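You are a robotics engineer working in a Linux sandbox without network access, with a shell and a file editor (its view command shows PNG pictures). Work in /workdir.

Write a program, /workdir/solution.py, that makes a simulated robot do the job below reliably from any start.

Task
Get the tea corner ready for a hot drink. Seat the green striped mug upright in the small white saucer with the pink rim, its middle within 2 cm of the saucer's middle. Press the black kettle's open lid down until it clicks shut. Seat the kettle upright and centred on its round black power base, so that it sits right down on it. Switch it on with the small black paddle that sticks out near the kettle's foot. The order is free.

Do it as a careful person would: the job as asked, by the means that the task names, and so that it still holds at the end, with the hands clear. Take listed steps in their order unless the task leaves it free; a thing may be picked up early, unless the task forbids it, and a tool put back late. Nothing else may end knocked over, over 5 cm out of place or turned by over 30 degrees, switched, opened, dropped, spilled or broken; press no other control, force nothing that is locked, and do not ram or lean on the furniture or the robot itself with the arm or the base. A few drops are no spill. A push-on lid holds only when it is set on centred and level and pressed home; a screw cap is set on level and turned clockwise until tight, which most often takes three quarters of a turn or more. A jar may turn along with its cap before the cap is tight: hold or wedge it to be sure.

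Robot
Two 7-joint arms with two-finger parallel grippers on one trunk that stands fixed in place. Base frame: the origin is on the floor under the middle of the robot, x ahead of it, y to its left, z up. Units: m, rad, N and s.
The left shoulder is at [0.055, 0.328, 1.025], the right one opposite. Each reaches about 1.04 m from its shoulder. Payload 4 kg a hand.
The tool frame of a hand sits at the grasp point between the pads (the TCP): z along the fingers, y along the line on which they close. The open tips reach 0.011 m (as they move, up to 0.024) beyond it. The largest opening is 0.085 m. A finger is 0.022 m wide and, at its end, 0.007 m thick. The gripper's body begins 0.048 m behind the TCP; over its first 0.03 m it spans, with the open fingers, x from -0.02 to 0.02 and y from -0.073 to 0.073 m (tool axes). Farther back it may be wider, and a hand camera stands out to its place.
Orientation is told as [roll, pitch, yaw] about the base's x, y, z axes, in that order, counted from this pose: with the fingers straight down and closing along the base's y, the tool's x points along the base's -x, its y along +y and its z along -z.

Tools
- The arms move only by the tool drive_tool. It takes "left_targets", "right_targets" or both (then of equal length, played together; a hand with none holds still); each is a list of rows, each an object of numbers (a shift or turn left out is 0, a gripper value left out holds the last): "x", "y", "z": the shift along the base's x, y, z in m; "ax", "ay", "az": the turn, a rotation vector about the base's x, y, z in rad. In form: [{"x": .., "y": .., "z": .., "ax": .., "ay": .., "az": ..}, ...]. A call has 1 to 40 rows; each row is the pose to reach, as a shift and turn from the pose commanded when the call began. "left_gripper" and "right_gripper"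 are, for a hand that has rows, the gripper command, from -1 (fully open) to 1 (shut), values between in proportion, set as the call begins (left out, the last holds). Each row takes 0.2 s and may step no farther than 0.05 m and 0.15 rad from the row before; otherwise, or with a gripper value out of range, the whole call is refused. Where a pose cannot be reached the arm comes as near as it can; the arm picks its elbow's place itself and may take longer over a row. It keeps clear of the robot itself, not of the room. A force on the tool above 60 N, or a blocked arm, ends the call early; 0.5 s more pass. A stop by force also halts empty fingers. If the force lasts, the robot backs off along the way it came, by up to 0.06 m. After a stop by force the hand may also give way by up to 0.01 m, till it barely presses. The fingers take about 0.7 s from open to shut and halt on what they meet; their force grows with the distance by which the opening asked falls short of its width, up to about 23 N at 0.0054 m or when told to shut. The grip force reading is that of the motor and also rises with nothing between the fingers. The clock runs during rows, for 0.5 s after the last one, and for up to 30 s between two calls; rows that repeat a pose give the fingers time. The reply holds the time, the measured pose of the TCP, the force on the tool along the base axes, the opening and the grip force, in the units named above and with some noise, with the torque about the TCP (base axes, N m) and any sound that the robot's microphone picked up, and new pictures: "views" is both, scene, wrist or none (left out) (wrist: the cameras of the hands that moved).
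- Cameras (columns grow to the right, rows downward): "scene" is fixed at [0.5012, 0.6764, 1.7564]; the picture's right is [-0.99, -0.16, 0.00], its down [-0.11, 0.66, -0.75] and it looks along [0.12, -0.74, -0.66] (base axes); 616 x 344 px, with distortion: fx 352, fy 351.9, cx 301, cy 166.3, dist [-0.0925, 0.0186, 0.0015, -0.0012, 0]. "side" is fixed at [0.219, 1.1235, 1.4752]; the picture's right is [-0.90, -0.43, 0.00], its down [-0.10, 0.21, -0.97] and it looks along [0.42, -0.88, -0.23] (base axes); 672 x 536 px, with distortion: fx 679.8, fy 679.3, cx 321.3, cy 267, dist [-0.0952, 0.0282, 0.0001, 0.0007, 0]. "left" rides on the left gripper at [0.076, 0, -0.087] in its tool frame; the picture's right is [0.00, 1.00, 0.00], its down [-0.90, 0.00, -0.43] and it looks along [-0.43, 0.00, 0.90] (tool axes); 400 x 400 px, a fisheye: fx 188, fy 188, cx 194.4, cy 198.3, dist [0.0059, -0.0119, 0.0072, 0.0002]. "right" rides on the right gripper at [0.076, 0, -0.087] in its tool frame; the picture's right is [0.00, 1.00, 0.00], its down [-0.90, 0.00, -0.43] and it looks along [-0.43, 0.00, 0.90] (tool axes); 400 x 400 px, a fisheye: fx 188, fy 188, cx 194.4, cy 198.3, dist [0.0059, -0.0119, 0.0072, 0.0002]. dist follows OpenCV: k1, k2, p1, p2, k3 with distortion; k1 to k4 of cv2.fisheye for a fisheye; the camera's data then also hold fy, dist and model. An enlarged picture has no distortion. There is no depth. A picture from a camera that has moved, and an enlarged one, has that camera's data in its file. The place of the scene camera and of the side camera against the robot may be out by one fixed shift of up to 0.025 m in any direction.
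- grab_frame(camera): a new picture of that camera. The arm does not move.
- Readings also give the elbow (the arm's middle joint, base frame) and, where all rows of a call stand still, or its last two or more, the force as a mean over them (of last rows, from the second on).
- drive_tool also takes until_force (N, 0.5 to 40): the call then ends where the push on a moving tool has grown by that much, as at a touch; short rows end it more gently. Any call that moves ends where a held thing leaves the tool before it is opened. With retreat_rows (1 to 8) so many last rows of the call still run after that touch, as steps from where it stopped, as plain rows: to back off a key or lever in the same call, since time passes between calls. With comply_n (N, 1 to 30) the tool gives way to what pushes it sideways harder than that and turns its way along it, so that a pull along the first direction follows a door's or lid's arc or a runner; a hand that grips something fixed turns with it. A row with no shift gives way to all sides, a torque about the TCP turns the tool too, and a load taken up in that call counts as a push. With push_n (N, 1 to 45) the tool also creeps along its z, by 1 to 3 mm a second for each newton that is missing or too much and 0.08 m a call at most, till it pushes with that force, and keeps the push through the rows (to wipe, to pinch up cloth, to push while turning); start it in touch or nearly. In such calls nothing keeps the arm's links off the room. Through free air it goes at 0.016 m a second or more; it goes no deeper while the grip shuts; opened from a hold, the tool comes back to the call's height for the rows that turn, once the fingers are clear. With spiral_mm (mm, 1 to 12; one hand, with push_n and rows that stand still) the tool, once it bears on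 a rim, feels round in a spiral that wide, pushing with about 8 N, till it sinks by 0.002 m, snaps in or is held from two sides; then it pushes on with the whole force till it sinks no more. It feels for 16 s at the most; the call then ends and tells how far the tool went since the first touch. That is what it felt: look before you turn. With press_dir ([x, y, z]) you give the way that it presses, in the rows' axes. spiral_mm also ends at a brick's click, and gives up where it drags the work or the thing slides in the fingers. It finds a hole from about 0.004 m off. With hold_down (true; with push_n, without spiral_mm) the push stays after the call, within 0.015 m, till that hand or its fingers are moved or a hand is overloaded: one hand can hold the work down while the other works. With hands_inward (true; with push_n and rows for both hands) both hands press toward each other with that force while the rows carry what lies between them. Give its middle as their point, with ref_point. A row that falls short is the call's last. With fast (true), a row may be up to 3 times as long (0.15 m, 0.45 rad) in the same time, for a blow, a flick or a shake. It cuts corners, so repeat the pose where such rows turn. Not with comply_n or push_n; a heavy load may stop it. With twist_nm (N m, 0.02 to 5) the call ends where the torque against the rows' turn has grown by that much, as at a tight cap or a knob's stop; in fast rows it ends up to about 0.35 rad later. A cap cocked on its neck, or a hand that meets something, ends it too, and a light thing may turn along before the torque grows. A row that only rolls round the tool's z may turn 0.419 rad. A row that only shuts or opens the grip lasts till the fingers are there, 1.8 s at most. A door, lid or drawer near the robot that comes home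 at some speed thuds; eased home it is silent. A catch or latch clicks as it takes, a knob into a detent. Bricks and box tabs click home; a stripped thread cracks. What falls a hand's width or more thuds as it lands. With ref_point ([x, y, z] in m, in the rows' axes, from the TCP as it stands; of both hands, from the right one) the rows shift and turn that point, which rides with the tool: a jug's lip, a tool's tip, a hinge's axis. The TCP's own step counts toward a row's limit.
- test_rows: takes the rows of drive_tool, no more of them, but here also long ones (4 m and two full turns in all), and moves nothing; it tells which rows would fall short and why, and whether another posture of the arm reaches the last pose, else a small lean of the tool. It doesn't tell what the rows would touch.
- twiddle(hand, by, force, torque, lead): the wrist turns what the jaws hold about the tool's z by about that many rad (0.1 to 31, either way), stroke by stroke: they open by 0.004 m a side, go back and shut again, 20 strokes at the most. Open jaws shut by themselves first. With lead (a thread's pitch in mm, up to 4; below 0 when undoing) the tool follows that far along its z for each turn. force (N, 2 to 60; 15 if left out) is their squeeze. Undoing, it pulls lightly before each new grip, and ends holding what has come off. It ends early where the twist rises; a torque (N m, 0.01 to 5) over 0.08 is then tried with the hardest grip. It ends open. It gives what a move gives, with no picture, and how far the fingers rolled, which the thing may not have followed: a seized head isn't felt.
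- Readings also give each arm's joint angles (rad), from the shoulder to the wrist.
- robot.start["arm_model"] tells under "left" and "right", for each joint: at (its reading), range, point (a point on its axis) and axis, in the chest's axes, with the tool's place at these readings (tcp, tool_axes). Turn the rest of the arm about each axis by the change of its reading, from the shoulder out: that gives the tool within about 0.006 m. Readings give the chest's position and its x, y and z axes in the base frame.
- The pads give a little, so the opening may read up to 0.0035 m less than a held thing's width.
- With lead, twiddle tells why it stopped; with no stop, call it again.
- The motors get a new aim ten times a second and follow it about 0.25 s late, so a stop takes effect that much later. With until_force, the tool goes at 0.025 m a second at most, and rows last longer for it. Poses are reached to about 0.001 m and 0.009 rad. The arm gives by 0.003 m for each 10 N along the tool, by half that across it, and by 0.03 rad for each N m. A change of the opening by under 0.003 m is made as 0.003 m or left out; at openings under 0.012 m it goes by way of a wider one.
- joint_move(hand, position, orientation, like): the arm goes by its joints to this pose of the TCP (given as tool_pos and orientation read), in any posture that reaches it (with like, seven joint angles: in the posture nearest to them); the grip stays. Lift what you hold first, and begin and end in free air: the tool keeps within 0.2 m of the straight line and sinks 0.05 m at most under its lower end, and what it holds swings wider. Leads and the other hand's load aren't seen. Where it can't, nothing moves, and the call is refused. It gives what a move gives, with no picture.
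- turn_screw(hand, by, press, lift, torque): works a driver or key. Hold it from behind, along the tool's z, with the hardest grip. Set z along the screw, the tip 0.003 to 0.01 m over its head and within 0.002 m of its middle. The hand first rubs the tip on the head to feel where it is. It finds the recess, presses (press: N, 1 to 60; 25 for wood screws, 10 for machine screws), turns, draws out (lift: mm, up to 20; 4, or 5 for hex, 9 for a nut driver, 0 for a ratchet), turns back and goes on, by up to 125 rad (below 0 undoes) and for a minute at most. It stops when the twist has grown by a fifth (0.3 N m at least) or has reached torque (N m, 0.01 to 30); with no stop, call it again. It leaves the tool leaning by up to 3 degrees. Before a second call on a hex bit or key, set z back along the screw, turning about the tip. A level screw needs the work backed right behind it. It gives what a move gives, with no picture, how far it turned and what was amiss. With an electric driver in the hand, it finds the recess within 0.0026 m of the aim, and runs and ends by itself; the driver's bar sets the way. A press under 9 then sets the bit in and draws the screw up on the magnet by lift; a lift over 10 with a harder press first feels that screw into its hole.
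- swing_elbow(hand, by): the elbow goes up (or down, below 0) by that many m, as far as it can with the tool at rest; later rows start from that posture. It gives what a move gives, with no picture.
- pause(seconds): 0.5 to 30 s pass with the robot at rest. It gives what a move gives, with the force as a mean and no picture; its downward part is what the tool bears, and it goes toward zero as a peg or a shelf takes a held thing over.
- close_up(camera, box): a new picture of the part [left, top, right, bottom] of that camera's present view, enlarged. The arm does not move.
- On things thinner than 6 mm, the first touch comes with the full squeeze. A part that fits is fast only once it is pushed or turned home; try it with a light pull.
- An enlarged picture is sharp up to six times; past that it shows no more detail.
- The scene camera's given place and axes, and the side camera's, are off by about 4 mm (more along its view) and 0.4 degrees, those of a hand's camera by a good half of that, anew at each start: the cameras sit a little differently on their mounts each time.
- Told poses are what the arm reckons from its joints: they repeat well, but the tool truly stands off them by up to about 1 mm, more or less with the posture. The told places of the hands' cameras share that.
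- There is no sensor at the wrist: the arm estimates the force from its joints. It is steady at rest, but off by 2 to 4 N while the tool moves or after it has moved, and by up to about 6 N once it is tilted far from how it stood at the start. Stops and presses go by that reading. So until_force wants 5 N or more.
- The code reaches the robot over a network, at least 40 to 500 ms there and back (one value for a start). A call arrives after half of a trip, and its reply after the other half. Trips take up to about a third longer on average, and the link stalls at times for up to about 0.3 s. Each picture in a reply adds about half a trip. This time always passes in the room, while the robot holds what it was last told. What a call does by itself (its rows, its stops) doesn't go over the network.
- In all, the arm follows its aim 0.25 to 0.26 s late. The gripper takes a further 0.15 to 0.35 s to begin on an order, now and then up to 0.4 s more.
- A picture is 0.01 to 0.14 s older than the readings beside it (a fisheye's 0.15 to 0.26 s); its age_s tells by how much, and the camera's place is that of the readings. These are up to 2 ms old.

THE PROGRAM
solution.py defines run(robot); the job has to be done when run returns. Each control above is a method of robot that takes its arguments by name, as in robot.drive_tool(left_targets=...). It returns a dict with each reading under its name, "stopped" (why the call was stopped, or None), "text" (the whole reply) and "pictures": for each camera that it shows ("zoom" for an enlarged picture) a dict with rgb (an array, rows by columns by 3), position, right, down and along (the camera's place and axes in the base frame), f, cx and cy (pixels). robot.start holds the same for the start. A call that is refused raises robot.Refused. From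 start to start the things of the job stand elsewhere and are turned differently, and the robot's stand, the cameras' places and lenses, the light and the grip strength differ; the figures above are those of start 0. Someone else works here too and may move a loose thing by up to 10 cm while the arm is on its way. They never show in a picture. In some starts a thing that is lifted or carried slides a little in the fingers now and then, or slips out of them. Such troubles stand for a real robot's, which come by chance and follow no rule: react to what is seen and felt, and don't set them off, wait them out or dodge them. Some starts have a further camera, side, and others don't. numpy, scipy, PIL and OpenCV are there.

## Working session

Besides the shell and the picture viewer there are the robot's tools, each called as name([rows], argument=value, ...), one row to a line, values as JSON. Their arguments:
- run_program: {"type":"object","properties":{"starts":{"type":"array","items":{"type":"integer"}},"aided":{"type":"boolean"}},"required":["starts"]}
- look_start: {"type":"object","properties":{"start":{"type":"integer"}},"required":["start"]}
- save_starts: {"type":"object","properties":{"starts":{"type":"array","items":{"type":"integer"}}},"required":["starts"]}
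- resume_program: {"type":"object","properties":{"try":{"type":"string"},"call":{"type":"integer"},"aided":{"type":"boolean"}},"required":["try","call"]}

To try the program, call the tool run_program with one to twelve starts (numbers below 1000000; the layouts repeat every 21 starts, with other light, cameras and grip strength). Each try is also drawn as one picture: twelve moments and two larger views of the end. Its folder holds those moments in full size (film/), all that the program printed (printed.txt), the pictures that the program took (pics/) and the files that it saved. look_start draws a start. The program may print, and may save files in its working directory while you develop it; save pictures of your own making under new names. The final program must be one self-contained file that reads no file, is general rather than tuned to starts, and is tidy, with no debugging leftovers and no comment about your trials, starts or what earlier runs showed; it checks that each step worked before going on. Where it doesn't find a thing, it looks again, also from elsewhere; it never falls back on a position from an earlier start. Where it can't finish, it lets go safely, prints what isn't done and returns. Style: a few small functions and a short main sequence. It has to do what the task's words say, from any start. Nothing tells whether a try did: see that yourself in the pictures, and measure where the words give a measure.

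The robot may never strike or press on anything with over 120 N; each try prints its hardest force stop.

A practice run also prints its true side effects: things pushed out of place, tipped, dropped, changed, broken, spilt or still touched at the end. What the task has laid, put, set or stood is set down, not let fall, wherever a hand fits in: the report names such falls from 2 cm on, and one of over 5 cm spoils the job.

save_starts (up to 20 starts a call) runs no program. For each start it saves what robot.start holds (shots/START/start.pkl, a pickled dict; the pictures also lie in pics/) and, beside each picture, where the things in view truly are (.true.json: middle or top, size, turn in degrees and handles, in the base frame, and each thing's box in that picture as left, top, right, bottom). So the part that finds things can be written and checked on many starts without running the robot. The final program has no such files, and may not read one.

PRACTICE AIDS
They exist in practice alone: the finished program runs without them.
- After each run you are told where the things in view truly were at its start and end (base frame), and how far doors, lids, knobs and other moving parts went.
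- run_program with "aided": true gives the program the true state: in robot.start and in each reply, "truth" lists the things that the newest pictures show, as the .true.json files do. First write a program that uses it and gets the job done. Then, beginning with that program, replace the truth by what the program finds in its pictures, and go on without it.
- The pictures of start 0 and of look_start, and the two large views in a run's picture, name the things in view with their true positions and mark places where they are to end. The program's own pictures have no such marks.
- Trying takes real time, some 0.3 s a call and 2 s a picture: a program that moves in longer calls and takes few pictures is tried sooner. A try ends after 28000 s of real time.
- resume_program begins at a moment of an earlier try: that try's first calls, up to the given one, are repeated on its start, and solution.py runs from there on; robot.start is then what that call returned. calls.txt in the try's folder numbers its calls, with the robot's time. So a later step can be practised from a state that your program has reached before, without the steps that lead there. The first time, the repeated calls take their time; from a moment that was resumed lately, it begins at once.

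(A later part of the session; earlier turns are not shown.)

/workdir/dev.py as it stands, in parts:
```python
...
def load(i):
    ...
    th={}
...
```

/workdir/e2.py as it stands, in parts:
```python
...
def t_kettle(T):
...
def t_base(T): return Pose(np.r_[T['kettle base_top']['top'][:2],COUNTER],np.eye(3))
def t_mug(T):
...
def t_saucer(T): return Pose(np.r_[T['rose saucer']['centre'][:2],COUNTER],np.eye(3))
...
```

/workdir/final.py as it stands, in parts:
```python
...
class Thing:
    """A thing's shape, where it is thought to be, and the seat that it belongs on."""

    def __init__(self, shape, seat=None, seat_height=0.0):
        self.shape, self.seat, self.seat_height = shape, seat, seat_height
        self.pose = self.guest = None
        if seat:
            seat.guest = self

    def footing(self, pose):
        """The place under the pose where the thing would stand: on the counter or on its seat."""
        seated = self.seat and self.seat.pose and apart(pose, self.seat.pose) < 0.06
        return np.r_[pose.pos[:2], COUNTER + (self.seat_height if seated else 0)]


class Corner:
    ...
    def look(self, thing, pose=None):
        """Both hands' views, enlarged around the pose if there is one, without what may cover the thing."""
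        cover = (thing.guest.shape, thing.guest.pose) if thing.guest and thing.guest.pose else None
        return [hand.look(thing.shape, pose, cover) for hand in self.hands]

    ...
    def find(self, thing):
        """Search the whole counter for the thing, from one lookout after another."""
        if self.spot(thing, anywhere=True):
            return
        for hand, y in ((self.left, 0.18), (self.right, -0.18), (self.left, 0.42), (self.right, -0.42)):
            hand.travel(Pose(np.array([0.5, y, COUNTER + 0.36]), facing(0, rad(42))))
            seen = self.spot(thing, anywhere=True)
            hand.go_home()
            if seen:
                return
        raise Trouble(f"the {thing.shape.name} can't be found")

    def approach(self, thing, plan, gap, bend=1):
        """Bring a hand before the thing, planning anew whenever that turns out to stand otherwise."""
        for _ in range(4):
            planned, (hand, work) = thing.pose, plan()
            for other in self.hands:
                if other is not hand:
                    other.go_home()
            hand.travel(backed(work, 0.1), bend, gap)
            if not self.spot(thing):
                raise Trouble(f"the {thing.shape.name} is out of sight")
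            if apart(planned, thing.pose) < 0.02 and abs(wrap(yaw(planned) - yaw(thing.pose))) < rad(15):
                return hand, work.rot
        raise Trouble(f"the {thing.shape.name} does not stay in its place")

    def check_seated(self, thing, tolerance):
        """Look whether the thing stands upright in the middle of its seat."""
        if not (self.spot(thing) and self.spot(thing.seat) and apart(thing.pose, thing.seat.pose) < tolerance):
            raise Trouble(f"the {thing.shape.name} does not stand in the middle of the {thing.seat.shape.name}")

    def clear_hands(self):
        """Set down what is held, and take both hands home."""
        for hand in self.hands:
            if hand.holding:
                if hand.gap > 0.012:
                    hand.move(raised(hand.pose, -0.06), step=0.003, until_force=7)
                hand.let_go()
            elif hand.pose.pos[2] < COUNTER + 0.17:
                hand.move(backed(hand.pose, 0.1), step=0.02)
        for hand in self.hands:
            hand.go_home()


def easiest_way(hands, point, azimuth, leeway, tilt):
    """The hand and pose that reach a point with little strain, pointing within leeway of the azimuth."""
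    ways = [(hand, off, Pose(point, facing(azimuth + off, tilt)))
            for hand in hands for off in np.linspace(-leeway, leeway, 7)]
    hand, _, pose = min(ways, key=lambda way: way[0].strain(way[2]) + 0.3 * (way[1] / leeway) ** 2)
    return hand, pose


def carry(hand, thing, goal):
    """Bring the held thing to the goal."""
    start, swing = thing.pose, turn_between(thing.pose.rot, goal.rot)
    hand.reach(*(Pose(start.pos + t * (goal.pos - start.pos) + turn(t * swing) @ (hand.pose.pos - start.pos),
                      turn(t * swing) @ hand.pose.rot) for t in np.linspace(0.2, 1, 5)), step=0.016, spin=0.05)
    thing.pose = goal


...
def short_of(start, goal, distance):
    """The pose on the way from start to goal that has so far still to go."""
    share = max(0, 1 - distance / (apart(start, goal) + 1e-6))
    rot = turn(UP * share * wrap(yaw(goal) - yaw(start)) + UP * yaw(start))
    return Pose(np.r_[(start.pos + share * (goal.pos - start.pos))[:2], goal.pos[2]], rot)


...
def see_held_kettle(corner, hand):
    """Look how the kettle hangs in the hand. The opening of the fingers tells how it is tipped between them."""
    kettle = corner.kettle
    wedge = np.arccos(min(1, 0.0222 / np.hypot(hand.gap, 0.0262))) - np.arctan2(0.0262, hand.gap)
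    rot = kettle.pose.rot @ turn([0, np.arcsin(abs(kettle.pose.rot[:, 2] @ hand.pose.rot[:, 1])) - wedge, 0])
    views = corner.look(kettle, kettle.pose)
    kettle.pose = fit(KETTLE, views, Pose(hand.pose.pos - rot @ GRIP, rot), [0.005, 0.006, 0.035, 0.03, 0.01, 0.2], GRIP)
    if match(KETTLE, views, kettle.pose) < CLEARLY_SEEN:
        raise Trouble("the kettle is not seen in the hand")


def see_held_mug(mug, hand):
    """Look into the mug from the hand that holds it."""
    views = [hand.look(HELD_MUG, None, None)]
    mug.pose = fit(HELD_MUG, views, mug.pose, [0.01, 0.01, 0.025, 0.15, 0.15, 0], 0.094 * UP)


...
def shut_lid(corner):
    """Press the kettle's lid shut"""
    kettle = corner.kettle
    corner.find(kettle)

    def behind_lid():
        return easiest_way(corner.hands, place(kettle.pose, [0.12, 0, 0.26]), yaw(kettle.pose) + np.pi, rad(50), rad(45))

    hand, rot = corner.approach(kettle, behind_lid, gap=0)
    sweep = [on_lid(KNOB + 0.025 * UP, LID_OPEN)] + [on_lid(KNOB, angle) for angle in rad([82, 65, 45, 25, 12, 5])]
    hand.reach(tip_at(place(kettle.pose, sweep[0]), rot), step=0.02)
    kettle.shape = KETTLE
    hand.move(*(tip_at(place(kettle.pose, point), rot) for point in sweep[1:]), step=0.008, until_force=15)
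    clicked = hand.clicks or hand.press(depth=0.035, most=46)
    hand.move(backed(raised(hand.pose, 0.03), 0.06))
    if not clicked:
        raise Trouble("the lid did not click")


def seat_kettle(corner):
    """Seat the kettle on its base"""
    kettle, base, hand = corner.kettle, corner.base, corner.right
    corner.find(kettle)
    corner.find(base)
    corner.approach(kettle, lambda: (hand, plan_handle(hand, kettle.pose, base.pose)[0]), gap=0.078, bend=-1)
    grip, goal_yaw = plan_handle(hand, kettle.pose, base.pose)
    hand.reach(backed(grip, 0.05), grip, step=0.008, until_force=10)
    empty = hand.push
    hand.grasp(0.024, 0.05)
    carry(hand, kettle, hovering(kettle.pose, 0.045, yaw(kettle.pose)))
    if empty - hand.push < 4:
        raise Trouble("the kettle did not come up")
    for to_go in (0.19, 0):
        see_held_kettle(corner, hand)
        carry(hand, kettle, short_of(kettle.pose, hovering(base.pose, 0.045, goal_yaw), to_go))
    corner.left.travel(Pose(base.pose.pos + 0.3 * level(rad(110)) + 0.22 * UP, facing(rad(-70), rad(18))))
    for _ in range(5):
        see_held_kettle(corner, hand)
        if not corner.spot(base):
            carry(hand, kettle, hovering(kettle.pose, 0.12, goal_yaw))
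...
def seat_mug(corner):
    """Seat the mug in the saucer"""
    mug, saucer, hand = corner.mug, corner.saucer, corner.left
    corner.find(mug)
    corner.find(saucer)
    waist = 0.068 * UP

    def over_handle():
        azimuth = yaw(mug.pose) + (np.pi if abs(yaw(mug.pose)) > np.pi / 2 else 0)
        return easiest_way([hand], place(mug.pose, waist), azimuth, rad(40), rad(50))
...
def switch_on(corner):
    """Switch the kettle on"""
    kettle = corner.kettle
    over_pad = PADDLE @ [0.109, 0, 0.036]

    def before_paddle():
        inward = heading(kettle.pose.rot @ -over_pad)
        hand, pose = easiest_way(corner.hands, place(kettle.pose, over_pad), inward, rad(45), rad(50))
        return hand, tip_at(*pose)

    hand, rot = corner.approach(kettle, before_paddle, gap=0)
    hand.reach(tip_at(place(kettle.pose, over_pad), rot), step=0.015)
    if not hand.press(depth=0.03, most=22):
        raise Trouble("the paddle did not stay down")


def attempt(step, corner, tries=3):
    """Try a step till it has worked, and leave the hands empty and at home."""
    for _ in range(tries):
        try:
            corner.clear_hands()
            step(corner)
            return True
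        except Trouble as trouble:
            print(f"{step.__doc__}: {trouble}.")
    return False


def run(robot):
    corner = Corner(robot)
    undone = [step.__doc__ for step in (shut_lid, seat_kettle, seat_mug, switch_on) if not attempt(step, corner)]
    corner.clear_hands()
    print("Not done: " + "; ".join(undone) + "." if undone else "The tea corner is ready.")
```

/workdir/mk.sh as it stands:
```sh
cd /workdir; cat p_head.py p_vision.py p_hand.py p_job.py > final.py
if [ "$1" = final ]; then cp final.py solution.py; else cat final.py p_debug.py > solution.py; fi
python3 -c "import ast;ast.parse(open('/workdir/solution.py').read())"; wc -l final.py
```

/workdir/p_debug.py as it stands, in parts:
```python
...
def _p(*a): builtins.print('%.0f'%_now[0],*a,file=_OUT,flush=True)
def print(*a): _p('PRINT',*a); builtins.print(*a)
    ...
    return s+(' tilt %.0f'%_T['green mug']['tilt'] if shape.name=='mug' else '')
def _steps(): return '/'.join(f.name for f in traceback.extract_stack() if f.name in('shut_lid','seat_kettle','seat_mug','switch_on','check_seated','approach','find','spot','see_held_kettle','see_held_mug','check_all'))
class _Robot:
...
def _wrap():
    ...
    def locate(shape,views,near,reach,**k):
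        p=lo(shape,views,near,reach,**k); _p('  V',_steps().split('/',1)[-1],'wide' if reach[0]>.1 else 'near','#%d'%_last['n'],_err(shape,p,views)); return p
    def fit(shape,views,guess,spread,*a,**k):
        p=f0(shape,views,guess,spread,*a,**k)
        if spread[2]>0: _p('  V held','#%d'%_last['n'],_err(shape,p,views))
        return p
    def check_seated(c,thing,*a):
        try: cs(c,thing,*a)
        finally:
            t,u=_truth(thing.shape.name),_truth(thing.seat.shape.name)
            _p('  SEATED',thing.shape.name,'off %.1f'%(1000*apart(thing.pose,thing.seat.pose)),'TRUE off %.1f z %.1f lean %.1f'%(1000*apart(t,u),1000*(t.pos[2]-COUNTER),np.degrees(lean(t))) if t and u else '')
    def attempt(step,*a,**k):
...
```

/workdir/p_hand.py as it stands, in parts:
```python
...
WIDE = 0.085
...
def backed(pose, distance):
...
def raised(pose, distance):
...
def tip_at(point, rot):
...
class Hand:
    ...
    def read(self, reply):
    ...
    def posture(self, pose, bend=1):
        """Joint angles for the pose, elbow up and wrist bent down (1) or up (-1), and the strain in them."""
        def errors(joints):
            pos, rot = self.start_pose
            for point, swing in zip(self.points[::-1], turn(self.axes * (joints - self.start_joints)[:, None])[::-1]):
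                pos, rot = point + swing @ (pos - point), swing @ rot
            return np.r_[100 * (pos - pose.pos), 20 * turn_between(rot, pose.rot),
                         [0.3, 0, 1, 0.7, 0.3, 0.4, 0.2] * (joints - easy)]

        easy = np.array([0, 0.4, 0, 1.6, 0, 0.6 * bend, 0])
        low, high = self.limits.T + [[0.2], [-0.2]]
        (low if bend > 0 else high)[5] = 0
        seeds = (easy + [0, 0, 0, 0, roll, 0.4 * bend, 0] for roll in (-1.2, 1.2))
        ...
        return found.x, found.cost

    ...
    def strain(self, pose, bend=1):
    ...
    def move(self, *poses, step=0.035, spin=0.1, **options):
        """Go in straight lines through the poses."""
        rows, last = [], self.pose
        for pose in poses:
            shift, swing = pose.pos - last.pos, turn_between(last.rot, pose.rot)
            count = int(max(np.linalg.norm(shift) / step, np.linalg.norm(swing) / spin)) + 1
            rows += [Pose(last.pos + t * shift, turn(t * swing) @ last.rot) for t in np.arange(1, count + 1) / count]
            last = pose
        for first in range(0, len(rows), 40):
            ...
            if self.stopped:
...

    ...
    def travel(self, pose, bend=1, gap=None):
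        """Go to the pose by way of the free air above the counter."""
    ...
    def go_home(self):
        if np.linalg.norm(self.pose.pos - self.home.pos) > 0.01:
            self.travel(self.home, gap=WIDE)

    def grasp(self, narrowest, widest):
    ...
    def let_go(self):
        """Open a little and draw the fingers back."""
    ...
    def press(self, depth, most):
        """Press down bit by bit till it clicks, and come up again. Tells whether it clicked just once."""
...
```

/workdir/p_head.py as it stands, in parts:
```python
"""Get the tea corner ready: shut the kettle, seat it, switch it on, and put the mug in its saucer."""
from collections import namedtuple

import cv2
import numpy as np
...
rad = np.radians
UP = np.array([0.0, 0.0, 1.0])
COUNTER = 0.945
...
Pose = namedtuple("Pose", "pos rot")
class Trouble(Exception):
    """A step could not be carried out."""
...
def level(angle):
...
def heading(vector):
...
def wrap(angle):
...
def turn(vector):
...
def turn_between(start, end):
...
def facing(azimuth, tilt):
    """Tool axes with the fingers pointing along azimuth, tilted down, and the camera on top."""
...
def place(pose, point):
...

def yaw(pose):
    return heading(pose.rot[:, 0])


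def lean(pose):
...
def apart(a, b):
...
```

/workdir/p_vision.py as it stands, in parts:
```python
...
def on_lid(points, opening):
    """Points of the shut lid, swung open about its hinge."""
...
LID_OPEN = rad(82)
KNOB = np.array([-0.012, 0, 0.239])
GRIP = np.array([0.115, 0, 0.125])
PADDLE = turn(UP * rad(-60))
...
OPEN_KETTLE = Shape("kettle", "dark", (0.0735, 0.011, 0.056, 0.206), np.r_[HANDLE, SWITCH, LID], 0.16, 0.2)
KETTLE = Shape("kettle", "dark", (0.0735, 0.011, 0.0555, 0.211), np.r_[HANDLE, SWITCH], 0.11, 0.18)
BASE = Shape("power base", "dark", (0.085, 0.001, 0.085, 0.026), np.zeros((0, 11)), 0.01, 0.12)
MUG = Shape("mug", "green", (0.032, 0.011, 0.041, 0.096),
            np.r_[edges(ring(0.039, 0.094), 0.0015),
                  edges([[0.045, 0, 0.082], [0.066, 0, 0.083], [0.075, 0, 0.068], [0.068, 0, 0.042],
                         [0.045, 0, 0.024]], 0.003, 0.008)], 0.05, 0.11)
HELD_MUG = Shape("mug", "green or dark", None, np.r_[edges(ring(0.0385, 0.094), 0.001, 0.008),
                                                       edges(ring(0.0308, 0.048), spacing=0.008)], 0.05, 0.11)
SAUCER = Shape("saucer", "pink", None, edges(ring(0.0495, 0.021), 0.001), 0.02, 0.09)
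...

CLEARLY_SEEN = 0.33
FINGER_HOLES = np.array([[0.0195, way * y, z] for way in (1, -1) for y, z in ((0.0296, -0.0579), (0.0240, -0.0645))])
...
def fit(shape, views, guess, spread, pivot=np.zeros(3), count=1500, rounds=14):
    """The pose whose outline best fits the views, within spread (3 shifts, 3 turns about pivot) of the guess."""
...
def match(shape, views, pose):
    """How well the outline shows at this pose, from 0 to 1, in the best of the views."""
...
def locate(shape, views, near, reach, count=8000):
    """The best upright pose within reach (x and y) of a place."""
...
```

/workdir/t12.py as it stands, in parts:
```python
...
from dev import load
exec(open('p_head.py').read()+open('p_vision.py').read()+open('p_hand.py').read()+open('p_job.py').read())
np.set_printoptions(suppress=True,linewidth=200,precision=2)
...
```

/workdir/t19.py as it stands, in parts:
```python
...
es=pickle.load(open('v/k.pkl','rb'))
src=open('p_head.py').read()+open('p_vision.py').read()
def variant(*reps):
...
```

```bash
cd /workdir && mkdir -p old3 && cp p_*.py old3/ && cat tab.txt | head -30 && python3 --version && python3 - <<'EOF'
import re
s=open('p_head.py').read()
s=s.replace('''from collections import namedtuple
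''','''from collections import namedtuple
from contextlib import suppress
''')
s=s.replace('''def yaw(pose):''','''def between(start, end, share):
    return Pose(start.pos + share * (end.pos - start.pos), turn(share * turn_between(start.rot, end.rot)) @ start.rot)


def riding(pose, start, end):
    """Where the pose gets to as it rides along with something that goes from start to end."""
    swing = end.rot @ start.rot.T
    return Pose(end.pos + swing @ (pose.pos - start.pos), swing @ pose.rot)


def upright(pose, height, angle):
    """Above the pose at a height over the counter, and turned to the angle."""
    return Pose(np.r_[pose.pos[:2], COUNTER + height], turn(UP * angle))


def yaw(pose):''')
open('p_head.py','w').write(s)

s=open('p_vision.py').read()
s=s.replace("CLEARLY_SEEN = 0.33","SEEN, SURELY_SEEN = 0.42, 0.62")
open('p_vision.py','w').write(s)

s=open('p_hand.py').read()
s=s.replace("easy = np.array([0, 0.4, 0, 1.6, 0, 0.6 * bend, 0])","easy = np.array([0, 0.4, -max(0, pose.rot[1, 2]) if bend < 0 else 0, 1.6, 0, 0.6 * bend, 0])")
s=s.replace('''            shift, swing = pose.pos - last.pos, turn_between(last.rot, pose.rot)
            count = int(max(np.linalg.norm(shift) / step, np.linalg.norm(swing) / spin)) + 1
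            rows += [Pose(last.pos + t * shift, turn(t * swing) @ last.rot) for t in np.arange(1, count + 1) / count]
''','''            shift, swing = pose.pos - last.pos, turn_between(last.rot, pose.rot)
            count = int(max(np.linalg.norm(shift) / step, np.linalg.norm(swing) / spin)) + 1
            rows += [between(last, pose, (row + 1) / count) for row in range(count)]
''')
s=s.replace('''            self.travel(self.home, gap=WIDE)
''','''            with suppress(Trouble):
                self.travel(self.home, gap=WIDE)
''')
open('p_hand.py','w').write(s.rstrip('\n')+'\n')
EOF
cat > p_job.py <<'EOF'


# ---------------------------------------------------------------- keeping track of the things

class Thing:
    """A thing's shape, where it is thought to be, and the seat that it belongs on."""

    def __init__(self, shape, seat=None, seat_height=0.0):
        self.shape, self.seat, self.seat_height = shape, seat, seat_height
        self.pose = self.guest = None
        if seat:
            seat.guest = self

    def near_seat(self, pose, distance):
        return self.seat and self.seat.pose and apart(pose, self.seat.pose) < distance

    def standing(self, pose):
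        """The thing as it would stand at the pose: on the counter or on its seat."""
        return upright(pose, self.seat_height if self.near_seat(pose, 0.06) else 0, yaw(pose))


class Corner:
    """The two hands, the four things and the steps that are done."""

    def __init__(self, robot):
        self.left, self.right = self.hands = Hand(robot, "left"), Hand(robot, "right")
        self.base, self.saucer = Thing(BASE), Thing(SAUCER)
        self.kettle, self.mug = Thing(OPEN_KETTLE, self.base, 0.016), Thing(MUG, self.saucer, 0.007)
        self.done = set()

    def look(self, thing, pose=None):
        """Both hands' views, enlarged around the pose if there is one, without what may cover the thing."""
        cover = (thing.guest.shape, thing.guest.pose) if thing.guest and thing.guest.pose else None
        return [hand.look(thing.shape, pose, cover) for hand in self.hands]

    def inspect(self, thing, guess):
        """How well the thing shows close to the guess, and its pose there. It may lean on its seat's rim."""
        shape, views = thing.shape, self.look(thing, guess)
        pose = locate(shape, views, thing.standing(guess).pos, (0.03, 0.03), count=2000)
        if thing.near_seat(pose, 0.17):
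            leaning = fit(shape, views, pose, [0.03, 0.03, 0.015, 0.4, 0.4, 0.3], shape.middle * UP, 6000, 16)
            if match(shape, views, leaning) > match(shape, views, pose) + 0.03:
                pose = leaning
        return match(shape, views, pose), pose

    def spot(self, thing, anywhere=False, needed=SEEN):
        """Look for the thing at its last place, then around that or anywhere. Tells whether it was seen."""
        best = self.inspect(thing, thing.pose) if thing.pose else (0, None)
        if best[0] < SURELY_SEEN:
            near, reach = ([0.7, 0, COUNTER], (0.25, 0.62)) if anywhere else (thing.standing(thing.pose).pos, (0.12, 0.12))
            guess = locate(thing.shape, self.look(thing), np.array(near), reach)
            best = max(best, self.inspect(thing, guess), key=lambda found: found[0])
        if best[0] > needed:
            thing.pose = best[1]
        return best[0] > needed

    def find(self, thing):
        """Search the whole counter for the thing, from one lookout after another."""
        lookouts = [(self.left, 0.18), (self.right, -0.18), (self.left, 0.42), (self.right, -0.42)]
        while not self.spot(thing, anywhere=True):
            if not lookouts:
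                raise Trouble(f"the {thing.shape.name} can't be found")
            self.clear_hands()
            hand, y = lookouts.pop(0)
            hand.travel(Pose(np.array([0.5, y, COUNTER + 0.36]), facing(0, rad(42))))

    def find_with_seat(self, thing):
        """Find the thing and its seat. A seat that hardly shows under it is taken to have stayed there."""
        self.find(thing)
        if thing.near_seat(thing.pose, 0.1):
            self.spot(thing.seat, needed=SURELY_SEEN)
        else:
            self.find(thing.seat)

    def check_seated(self, thing, play, slant):
        """Look whether the thing stands upright in the middle of its seat."""
        self.find_with_seat(thing)
        if apart(thing.pose, thing.seat.pose) / play + lean(thing.pose) / slant > 1:
            raise Trouble(f"the {thing.shape.name} does not stand in the middle of the {thing.seat.shape.name}")

    def still_at(self, thing, pose):
        return self.spot(thing) and apart(pose, thing.pose) < 0.02 and abs(wrap(yaw(pose) - yaw(thing.pose))) < rad(15)

    def approach(self, thing, plan, gap, bend=1):
        """Bring a hand close to its pose of work at the thing, planning anew whenever that stands otherwise."""
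        for _ in range(4):
            planned = thing.standing(thing.pose)
            hand, work = plan(planned)
            (self.left if hand is self.right else self.right).go_home()
            hand.travel(backed(riding(work, planned, thing.pose), 0.1), bend, gap)
            if self.still_at(thing, planned):
                hand.reach(backed(riding(work, planned, thing.pose), 0.06), step=0.01, until_force=10)
                if self.still_at(thing, planned):
                    return hand, riding(work, planned, thing.pose)
            hand.move(backed(hand.pose, 0.05))
            self.find(thing)
        raise Trouble(f"the {thing.shape.name} does not stay in its place")

    def clear_hands(self):
        """Set down what is held, and take both hands home."""
        for hand in self.hands:
            if hand.holding:
                if hand.gap > 0.012:
                    hand.move(raised(hand.pose, -0.06), step=0.003, until_force=7)
                hand.let_go()
            elif hand.pose.pos[2] < COUNTER + 0.17:
                hand.move(backed(hand.pose, 0.1), step=0.02)
        for hand in self.hands:
            hand.go_home()


def easiest_way(hands, point, azimuth, leeway, tilt):
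    """The hand and pose that reach a point with little strain, pointing within leeway of the azimuth."""
    ways = [(hand, off, Pose(point, facing(azimuth + off, tilt)))
            for hand in hands for off in np.linspace(-leeway, leeway, 7)]
    hand, _, pose = min(ways, key=lambda way: way[0].strain(way[2]) + 0.3 * (way[1] / leeway) ** 2)
    return hand, pose


def carry(hand, thing, goal):
    """Bring the held thing to the goal."""
    way = [riding(hand.pose, thing.pose, between(thing.pose, goal, share)) for share in np.linspace(0.2, 1, 5)]
    hand.reach(*way, step=0.016, spin=0.05)
    thing.pose = goal


def short_of(start, goal, distance):
    """The pose on the way from start to goal that has so far still to go."""
    return between(start, goal, max(0, 1 - distance / (apart(start, goal) + 1e-6)))


# ---------------------------------------------------------------- handling the kettle
# The fingers come from the side, rolled so that one wedges the handle from within, a little higher,
# and the other from without: the full kettle then can't swing forward between them.

WEDGE = rad(33)
KETTLE_CARRIED, KETTLE_LOW = 0.042, 0.029


def easiest_facing(hand, grip, kettle, base):
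    """The least strain with which the gripped kettle stands on the base, paddle toward the robot, and its angle."""
    return min((hand.strain(riding(grip, kettle, upright(base, 0, rad(angle))), -1) + awkward, rad(angle))
               for angle, awkward in ((160, 0), (145, 1), (230, 0), (245, 1)))


def handle_grip(hand, kettle, base):
    """The grip on the handle that is easiest both where the kettle stands and on the base."""
    def grips():
        for side in (1, -1):
            for skew in rad([0, 15, 30]):
                rot = facing(yaw(kettle) - side * (np.pi / 2 + skew), rad(12)) @ turn([0, 0, -side * WEDGE])
                grip = Pose(place(kettle, GRIP), rot)
                yield max(hand.strain(grip, -1), easiest_facing(hand, grip, kettle, base)[0]) + 12 * skew, grip

    return min(grips(), key=lambda way: way[0])[1]


def see_held_kettle(corner, hand):
    """Look how the kettle hangs in the hand."""
    kettle = corner.kettle
    views, guess = corner.look(kettle, kettle.pose), Pose(hand.pose.pos - kettle.pose.rot @ GRIP, kettle.pose.rot)
    kettle.pose = fit(KETTLE, views, guess, [0.006, 0.02, 0.04, 0.02, 0.15, 0.2], GRIP, 5000, 16)
    if match(KETTLE, views, kettle.pose) < 0.3:
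        raise Trouble("the kettle is not seen in the hand")


def bring_over_base(corner, hand, angle):
    """Carry the kettle till it hangs just over the base, with the other hand looking on from the side."""
    kettle, base, start = corner.kettle, corner.base, corner.kettle.pose
    for to_go in (0.19, 0):
        see_held_kettle(corner, hand)
        carry(hand, kettle, short_of(start, upright(base.pose, KETTLE_CARRIED, angle), to_go))
        corner.spot(base)
    corner.left.travel(Pose(base.pose.pos + 0.3 * level(rad(110)) + 0.22 * UP, facing(rad(-70), rad(18))))
    for _ in range(7):
        see_held_kettle(corner, hand)
        seen = corner.spot(base)
        off, over, low = apart(kettle.pose, base.pose), *(upright(base.pose, z, angle) for z in (KETTLE_CARRIED, KETTLE_LOW))
        if not seen:
            carry(hand, kettle, short_of(start, over, 0.12))
        elif off > 0.02 or lean(kettle.pose) > rad(6):
            carry(hand, kettle, over)
        elif off > 0.004 or kettle.pose.pos[2] > low.pos[2] + 0.007:
            carry(hand, kettle, low)
        else:
            return carry(hand, kettle, between(kettle.pose, low, 0.5))
    raise Trouble("the kettle could not be centred over the base")


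# ---------------------------------------------------------------- handling the mug

MUG_WAIST, MUG_CARRIED = 0.068, 0.036


def see_held_mug(mug, hand):
    """Look into the mug from the hand that holds it."""
    mug.pose = fit(HELD_MUG, [hand.look(HELD_MUG, None, None)], mug.pose, [0.012, 0.012, 0.045, 0, 0, 0], count=3000)


def bring_over_saucer(corner, hand):
    """Carry the mug till it hangs over the saucer, with the hand turned so that it has the saucer in sight."""
    mug, saucer = corner.mug, corner.saucer
    azimuth = np.clip(heading(saucer.pose.pos - mug.pose.pos) + rad(45), rad(-80), rad(-35))
    angle = yaw(mug.pose) + azimuth - heading(hand.pose.rot[:, 2])
    for _ in range(3):
        see_held_mug(mug, hand)
        carry(hand, mug, upright(short_of(mug.pose, saucer.pose, 0.14), MUG_CARRIED, angle))
        corner.spot(saucer)
        aim = upright(saucer.pose, MUG_CARRIED, angle)
        for to_go in (0.09, 0, 0):
            see_held_mug(mug, hand)
            carry(hand, mug, upright(short_of(mug.pose, aim, to_go), MUG_CARRIED, angle))
        if not corner.spot(saucer, needed=SURELY_SEEN) or apart(aim, saucer.pose) < 0.012:
            return
    raise Trouble("the mug could not be centred over the saucer")


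# ---------------------------------------------------------------- the steps

def shut_lid(corner):
    """Press the kettle's lid shut"""
    def behind_lid(pose):
        return easiest_way(corner.hands, place(pose, [0.12, 0, 0.26]), yaw(pose) + np.pi, rad(50), rad(45))

    kettle = corner.kettle
    corner.find(kettle)
    hand, work = corner.approach(kettle, behind_lid, gap=0)
    knob = [on_lid(KNOB + 0.025 * UP, LID_OPEN)] + [on_lid(KNOB, angle) for angle in rad([82, 65, 45, 25, 12, 5])]
    behind, *sweep = (tip_at(place(kettle.pose, point), work.rot) for point in knob)
    hand.reach(behind, step=0.02)
    kettle.shape = KETTLE
    hand.move(*sweep, step=0.008, until_force=15)
    clicked = hand.clicks or hand.press(depth=0.035, most=46)
    hand.move(backed(raised(hand.pose, 0.03), 0.06))
    if not clicked:
        raise Trouble("the lid did not click")


def seat_kettle(corner):
    """Seat the kettle on its base"""
    kettle, base, hand = corner.kettle, corner.base, corner.right
    corner.find_with_seat(kettle)
    _, grip = corner.approach(kettle, lambda pose: (hand, handle_grip(hand, pose, base.pose)), gap=0.062, bend=-1)
    hand.reach(grip, step=0.008, until_force=10)
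    empty = hand.push
    hand.grasp(0.024, 0.05)
    _, angle = easiest_facing(hand, grip, kettle.pose, base.pose)
    carry(hand, kettle, upright(kettle.pose, KETTLE_CARRIED, yaw(kettle.pose)))
    if empty - hand.push < 4:
        raise Trouble("the kettle did not come up")
    bring_over_base(corner, hand, angle)
    hand.move(raised(hand.pose, -0.03), step=0.002, until_force=10)
    hand.let_go()
    corner.check_seated(kettle, play=0.0095, slant=rad(9.5))


def seat_mug(corner):
    """Seat the mug in the saucer"""
    def along_handle(pose):
        azimuth = yaw(pose) + (np.pi if abs(yaw(pose)) > np.pi / 2 else 0)
        return easiest_way([corner.left], pose.pos + MUG_WAIST * UP, azimuth, rad(40), rad(50))

    mug = corner.mug
    corner.find_with_seat(mug)
    hand, grip = corner.approach(mug, along_handle, gap=WIDE)
    hand.reach(grip, step=0.008, until_force=8)
    hand.grasp(0.066, 0.083)
    carry(hand, mug, upright(mug.pose, MUG_CARRIED, yaw(mug.pose)))
    bring_over_saucer(corner, hand)
    hand.move(raised(hand.pose, -0.045), step=0.003, until_force=6)
    hand.let_go()
    corner.check_seated(mug, play=0.015, slant=rad(20))


def switch_on(corner):
    """Switch the kettle on"""
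    def over_paddle(pose):
        point = place(pose, PADDLE @ [0.109, 0, 0.036])
        hand, way = easiest_way(corner.hands, point, heading(pose.pos - point), rad(45), rad(50))
        return hand, tip_at(*way)

    kettle = corner.kettle
    if seat_kettle not in corner.done:
        raise Trouble("the kettle is not on its base")
    hand, work = corner.approach(kettle, over_paddle, gap=0)
    hand.reach(work, step=0.015)
    if not (kettle.near_seat(kettle.pose, 0.02) and hand.press(depth=0.03, most=22)):
        corner.done.remove(seat_kettle)
        raise Trouble("the paddle did not stay down, so the kettle is to be seated anew")


STEPS = shut_lid, seat_kettle, seat_mug, switch_on


def attempt(step, corner, robot):
    """Try a step, and leave the hands empty and at home."""
    try:
        step(corner)
        corner.done.add(step)
    except (Trouble, robot.Refused) as trouble:
        print(f"{step.__doc__}: {trouble}.")
    corner.clear_hands()


def run(robot):
    corner = Corner(robot)
    corner.clear_hands()
    tries = [step for step in STEPS for _ in range(4)]
    while pending := [step for step in tries if step not in corner.done]:
        tries.remove(pending[0])
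        attempt(pending[0], corner, robot)
    undone = [step.__doc__ for step in STEPS if step not in corner.done]
    print("Not done: " + "; ".join(undone) + "." if undone else "The tea corner is ready.")
EOF
sed -i '/^SEAT_HEIGHT/d' p_head.py; grep -n "SEAT_HEIGHT\|CLEARLY" *.py | grep -v "^final\|^solution" | head
```

```text
--- 0 ['scene', 'right', 'left', 'side'] [0.5012 0.6764 1.7564] [ 0.1186 -0.7374 -0.6649] 352.0 (344, 616, 3) [0.3739, 0.3354, 1.1296] [0.3732, -0.3358, 1.1289] [-0.0001, -0.0, 1.0246]
    green mug {'centre': [0.757, 0.305, 0.993], 'size': [0.117, 0.076, 0.095], 'yaw': 180.0, 'foot_top_z': [0.945, 1.04], 'handles': [[0.71, 0.305, 1.002]]}
    kettle {'centre': [0.657, -0.063, 1.047], 'size': [0.205, 0.148, 0.205], 'yaw': 170.0, 'foot_top_z': [0.945, 1.15], 'handles': [[0.571, -0.048, 1.064]]}
    kettle base {'centre': [0.682, -0.449, 0.956], 'size': [0.172, 0.172, 0.023], 'yaw': 173.0, 'foot_top_z': [0.945, 0.968]}
    kettle base_top {'top': [0.682, -0.449, 0.962], 'size': [0.02, 0.02], 'yaw': 103.0}
    kettle lid {'centre': [0.634, -0.06, 1.209], 'handles': [[0.614, -0.056, 1.228]], 'axis': [-0.17, -0.99, 0.0], 'pivot': [0.627, -0.058, 1.154], 'now': 81.9, 'shut_open': [0.0, 82.0]}
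    kettle switch {'centre': [0.648, 0.033, 0.967], 'handles': [[0.646, 0.038, 0.971]], 'axis': [-0.94, -0.34, 0.0], 'pivot': [0.662, -0.004, 0.967], 'now': -0.0, 'shut_open': [0.0, 14.0]}
    rose saucer {'centre': [0.761, 0.11, 0.955], 'size': [0.106, 0.101, 0.02], 'yaw': 78.0, 'foot_top_z': [0.945, 0.965]}
--- 1 ['scene', 'right', 'left', 'side'] [0.3114 0.9149 2.024 ] [ 0.1843 -0.673  -0.7164] 438.1 (344, 616, 3) [0.3738, 0.3356, 1.1295] [0.3735, -0.3353, 1.1292] [0.0002, -0.0002, 1.025]
    green mug {'centre': [0.612, 0.385, 0.993], 'size': [0.117, 0.076, 0.095], 'yaw': 180.0, 'foot_top_z': [0.945, 1.04], 'handles': [[0.565, 0.385, 1.002]]}
    kettle {'centre': [0.6, 0.035, 1.047], 'size': [0.205, 0.148, 0.205], 'yaw': 176.0, 'foot_top_z': [0.945, 1.15], 'handles': [[0.513, 0.041, 1.064]]}
    kettle base {'centre': [0.76, -0.209, 0.956], 'size': [0.172, 0.172, 0.023], 'yaw': -163.0, 'foot_top_z': [0.945, 0.968]}
    kettle base_top {'top': [0.76, -0.209, 0.962], 'size': [0.02, 0.02], 'yaw': 127.0}
    kettle lid {'centre': [0.578, 0.036, 1.209], 'handles': [[0.557, 0.038, 1.228]], 'axis': [-0.07, -1.0, 0.0], 'pivot': [0.57, 0.037, 1.154], 'now': 81.9, 'shut_open': [0.0, 82.0]}
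    kettle switch {'centre': [0.582, 0.13, 0.967], 'handles': [[0.58, 0.134, 0.971]], 'axis': [-0.9, -0.44, 0.0], 'pivot': [0.599, 0.094, 0.967], 'now': -0.0, 'shut_open': [0.0, 14.0]}
    rose saucer {'centre': [0.716, 0.235, 0.955], 'size': [0.106, 0.101, 0.02], 'yaw': -20.0, 'foot_top_z': [0.945, 0.965]}
--- 2 ['scene', 'right', 'left', 'side'] [0.592  0.5856 1.9063] [ 0.0762 -0.5786 -0.812 ] 374.4 (344, 616, 3) [0.3734, 0.3354, 1.1286] [0.3737, -0.3349, 1.1291] [-0.0001, 0.0001, 1.0247]
    green mug {'centre': [0.641, 0.311, 0.993], 'size': [0.117, 0.076, 0.095], 'yaw': 180.0, 'foot_top_z': [0.945, 1.04], 'handles': [[0.594, 0.311, 1.002]]}
    kettle {'centre': [0.769, -0.021, 1.047], 'size': [0.205, 0.148, 0.205], 'yaw': -175.0, 'foot_top_z': [0.945, 1.15], 'handles': [[0.682, -0.029, 1.064]]}
    kettle base_top {'top': [0.814, -0.31, 0.962], 'size': [0.02, 0.02], 'yaw': -11.0}
    kettle lid {'centre': [0.747, -0.023, 1.209], 'handles': [[0.726, -0.025, 1.228]], 'axis': [0.09, -1.0, 0.0], 'pivot': [0.739, -0.023, 1.154], 'now': 81.9, 'shut_open': [0.0, 82.0]}
    kettle switch {'centre': [0.736, 0.07, 0.967], 'handles': [[0.733, 0.074, 0.971]], 'axis': [-0.82, -0.57, 0.0], 'pivot': [0.759, 0.038, 0.967], 'now': -0.0, 'shut_open': [0.0, 14.0]}
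    rose saucer {'centre': [0.853, 0.232, 0.955], 'size': [0.106, 0.101, 0.02], 'yaw': -128.0, 'foot_top_z': [0.945, 0.965]}
--- 3 ['scene', 'right', 'left', 'side'] [ 0.4797 -1.316   2.1034] [ 0.0519  0.7962 -0.6028] 438.1 (344, 616, 3) [0.3739, 0.3353, 1.1296] [0.3739, -0.3359, 1.129] [-0.0, 0.0, 1.0246]
    green mug {'centre': [0.705, 0.32, 0.993], 'size': [0.117, 0.076, 0.095], 'yaw': 180.0, 'foot_top_z': [0.945, 1.04], 'handles': [[0.658, 0.32, 1.002]]}
    kettle {'centre': [0.651, -0.08, 1.047], 'size': [0.205, 0.148, 0.205], 'yaw': -180.0, 'foot_top_z': [0.945, 1.15], 'handles': [[0.564, -0.08, 1.064]]}
    kettle base {'centre': [0.724, -0.266, 0.956], 'size': [0.172, 0.172, 0.023], 'yaw': -170.0, 'foot_top_z': [0.945, 0.968]}
    kettle base_top {'top': [0.724, -0.266, 0.962], 'size': [0.02, 0.02], 'yaw': 120.0}
    kettle lid {'centre': [0.629, -0.081, 1.209], 'handles': [[0.608, -0.08, 1.228]], 'axis': [0.0, -1.0, 0.0], 'pivot': [0.621, -0.08, 1.154], 'now': 81.9, 'shut_open': [0.0, 82.0]}
    kettle switch {'centre': [0.627, 0.013, 0.967], 'handles': [[0.624, 0.017, 0.971]], 'axis': [-0.87, -0.5, 0.0], 'pivot': [0.646, -0.021, 0.967], 'now': -0.0, 'shut_open': [0.0, 14.0]}
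Python 3.13.15
p_vision.py:60:SEAT_HEIGHT = 0.016
```

```bash
cd /workdir && sed -i '/^SEAT_HEIGHT/d' p_vision.py && python3 - <<'EOF'
s=open('p_job.py').read()
old=s[s.index("def bring_over_base"):s.index("# ---------------------------------------------------------------- handling the mug")]
new='''def bring_over_base(corner, hand, angle):
    """Carry the kettle till it hangs just over the base, with the other hand looking on from the side."""
    kettle, base = corner.kettle, corner.base
    for to_go in (0.19, 0):
        see_held_kettle(corner, hand)
        carry(hand, kettle, short_of(kettle.pose, upright(base.pose, KETTLE_CARRIED, angle), to_go))
    corner.left.travel(Pose(base.pose.pos + 0.3 * level(rad(110)) + 0.22 * UP, facing(rad(-70), rad(18))))
    for _ in range(7):
        see_held_kettle(corner, hand)
        if not corner.spot(base):
            carry(hand, kettle, upright(kettle.pose, 0.11, angle))
        elif apart(kettle.pose, base.pose) > 0.02 or lean(kettle.pose) > rad(6):
            carry(hand, kettle, upright(base.pose, KETTLE_CARRIED, angle))
        elif apart(kettle.pose, base.pose) > 0.004 or kettle.pose.pos[2] > COUNTER + KETTLE_LOW + 0.007:
            carry(hand, kettle, upright(base.pose, KETTLE_LOW, angle))
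        else:
            carry(hand, kettle, between(kettle.pose, upright(base.pose, KETTLE_LOW, angle), 0.5))
            return
    raise Trouble("the kettle could not be centred over the base")


'''
s=s.replace(old,new)
open('p_job.py','w').write(s)

s=open('p_debug.py').read()
s=s.replace("'see_held_mug','check_all'","'see_held_mug','inspect'")
s=s.replace("""_p('  V held','#%d'%_last['n']""","""_p('  V held' if 'held' in _steps() else '  V lean','#%d'%_last['n']""")
s=s.replace("def check_seated(c,thing,*a):\n        try: cs(c,thing,*a)","def check_seated(c,thing,*a,**k):\n        try: cs(c,thing,*a,**k)")
s=s.replace("_p('  SEATED',thing.shape.name,'off %.1f'%(1000*apart(thing.pose,thing.seat.pose)),","_p('  SEATED',thing.shape.name,'off %.1f lean %.1f'%(1000*apart(thing.pose,thing.seat.pose),np.degrees(lean(thing.pose))),")
s=s.replace("_steps().split('/',1)[-1],'wide'","_steps().split('/',1)[-1].replace('/spot','').replace('/inspect',''),'wide'")
open('p_debug.py','w').write(s)
EOF
sh mk.sh && cat > t26.py <<'EOF'
import pickle,types,json,glob,time
src=open('final.py').read(); exec(src)
O={}; exec(''.join(open('old3/'+f).read() for f in('p_head.py','p_vision.py','p_hand.py','p_job.py')),O)
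import e2
for n in range(21):
    s=pickle.load(open(f'shots/{n}/start.pkl','rb'))
    T={}
    for f in glob.glob(f'shots/{n}/pics/*.true.json'):
        j=json.load(open(f)); j=j if isinstance(j,list) else j.get('things',j)
        for t in j: T[t['name']+('_top' if 'top' in t else '')]=t
    T['kettle'].setdefault('tilt',0)
    k,b,m,sa=e2.t_kettle(T),e2.t_base(T),e2.t_mug(T),e2.t_saucer(T)
    r=types.SimpleNamespace(start=s); h=Hand(r,'right'); ho=O['Hand'](r,'right')
    t=time.time(); g=handle_grip(h,k,b); t=time.time()-t; st,a=easiest_facing(h,g,k,b)
    go,ao=O['plan_handle'](ho,k,b)
    print(n,'new az %.0f goal %.0f strain %.1f %.1f'%(np.degrees(heading(g.rot[:,2])),np.degrees(a),h.strain(g,-1),st),'| old az %.0f goal %.0f'%(np.degrees(heading(go.rot[:,2])),np.degrees(ao)),'t %.1f'%t,'| mug way %.0f d %.2f'%(np.degrees(heading(sa.pos-m.pos)),apart(sa,m)),'k',k.pos[:2].round(2),'b',b.pos[:2].round(2),'m',m.pos[:2].round(2),'s',sa.pos[:2].round(2))
EOF
python3 t26.py
```

```text
734 final.py
0 new az 80 goal 160 strain 0.3 0.5 | old az 80 goal 160 t 1.8 | mug way -95 d 0.20 k [ 0.69 -0.07] b [ 0.68 -0.45] m [0.78 0.3 ] s [0.76 0.11]
1 new az 86 goal 160 strain 0.3 0.3 | old az 86 goal 160 t 1.5 | mug way -61 d 0.17 k [0.63 0.03] b [ 0.76 -0.21] m [0.63 0.38] s [0.72 0.24]
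2 new az 95 goal 160 strain 0.5 0.4 | old az 95 goal 160 t 1.5 | mug way -22 d 0.21 k [ 0.8  -0.02] b [ 0.81 -0.31] m [0.66 0.31] s [0.85 0.23]
3 new az 90 goal 160 strain 0.3 0.3 | old az 90 goal 160 t 1.6 | mug way -66 d 0.19 k [ 0.68 -0.08] b [ 0.72 -0.27] m [0.73 0.32] s [0.8  0.15]
4 new az 104 goal 160 strain 0.5 0.4 | old az 104 goal 160 t 1.6 | mug way -73 d 0.29 k [ 0.7 -0.1] b [ 0.75 -0.34] m [0.77 0.36] s [0.86 0.09]
5 new az -30 goal 230 strain 0.4 0.3 | old az -30 goal 230 t 1.6 | mug way -70 d 0.30 k [0.59 0.01] b [ 0.64 -0.28] m [0.7  0.24] s [ 0.81 -0.04]
6 new az 90 goal 160 strain 0.4 0.4 | old az 90 goal 160 t 1.6 | mug way -94 d 0.29 k [ 0.63 -0.13] b [ 0.67 -0.33] m [0.65 0.3 ] s [0.62 0.01]
7 new az 55 goal 160 strain 0.3 0.4 | old az 55 goal 160 t 1.8 | mug way -92 d 0.27 k [ 0.67 -0.16] b [ 0.69 -0.38] m [0.62 0.37] s [0.61 0.1 ]
8 new az 94 goal 160 strain 0.3 0.4 | old az 94 goal 160 t 1.7 | mug way -90 d 0.28 k [0.62 0.1 ] b [ 0.62 -0.25] m [0.82 0.42] s [0.82 0.14]
9 new az -51 goal 230 strain 0.4 0.2 | old az -51 goal 230 t 2.0 | mug way -61 d 0.22 k [ 0.75 -0.09] b [ 0.78 -0.48] m [0.68 0.31] s [0.79 0.11]
10 new az 89 goal 160 strain 0.3 0.4 | old az 89 goal 160 t 1.6 | mug way -97 d 0.17 k [ 0.64 -0.09] b [ 0.67 -0.32] m [0.66 0.23] s [0.64 0.07]
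11 new az 107 goal 160 strain 0.6 0.5 | old az 107 goal 160 t 1.6 | mug way -82 d 0.16 k [ 0.68 -0.09] b [ 0.84 -0.34] m [0.65 0.26] s [0.68 0.1 ]
12 new az 99 goal 160 strain 0.4 0.4 | old az 99 goal 160 t 1.7 | mug way -132 d 0.30 k [ 0.65 -0.08] b [ 0.67 -0.37] m [0.79 0.37] s [0.58 0.14]
13 new az 4 goal 160 strain 0.3 0.4 | old az 4 goal 160 t 2.0 | mug way -60 d 0.33 k [ 0.57 -0.04] b [ 0.66 -0.36] m [0.62 0.28] s [ 0.79 -0.01]
14 new az 89 goal 160 strain 0.3 0.4 | old az 89 goal 160 t 1.7 | mug way -74 d 0.30 k [ 0.68 -0.07] b [ 0.67 -0.36] m [0.58 0.38] s [0.67 0.09]
15 new az -7 goal 160 strain 0.3 0.4 | old az -7 goal 160 t 1.9 | mug way -53 d 0.34 k [ 0.56 -0.1 ] b [ 0.64 -0.33] m [0.57 0.48] s [0.77 0.21]
16 new az -49 goal 230 strain 0.6 0.2 | old az -49 goal 230 t 1.4 | mug way -78 d 0.21 k [0.66 0.02] b [ 0.78 -0.26] m [0.81 0.4 ] s [0.86 0.19]
17 new az -3 goal 160 strain 0.3 0.4 | old az -3 goal 160 t 2.0 | mug way -85 d 0.42 k [ 0.63 -0.05] b [ 0.73 -0.38] m [0.78 0.39] s [ 0.82 -0.03]
18 new az -50 goal 230 strain 0.5 0.2 | old az -50 goal 230 t 1.7 | mug way -72 d 0.24 k [ 0.65 -0.07] b [ 0.77 -0.4 ] m [0.67 0.4 ] s [0.75 0.17]
19 new az 90 goal 160 strain 0.4 0.5 | old az 90 goal 160 t 1.7 | mug way -56 d 0.33 k [ 0.6  -0.08] b [ 0.74 -0.42] m [0.56 0.32] s [0.75 0.05]
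20 new az -2 goal 160 strain 0.4 0.5 | old az -2 goal 160 t 2.0 | mug way -108 d 0.24 k [ 0.57 -0.21] b [ 0.75 -0.42] m [0.84 0.28] s [0.77 0.05]
```

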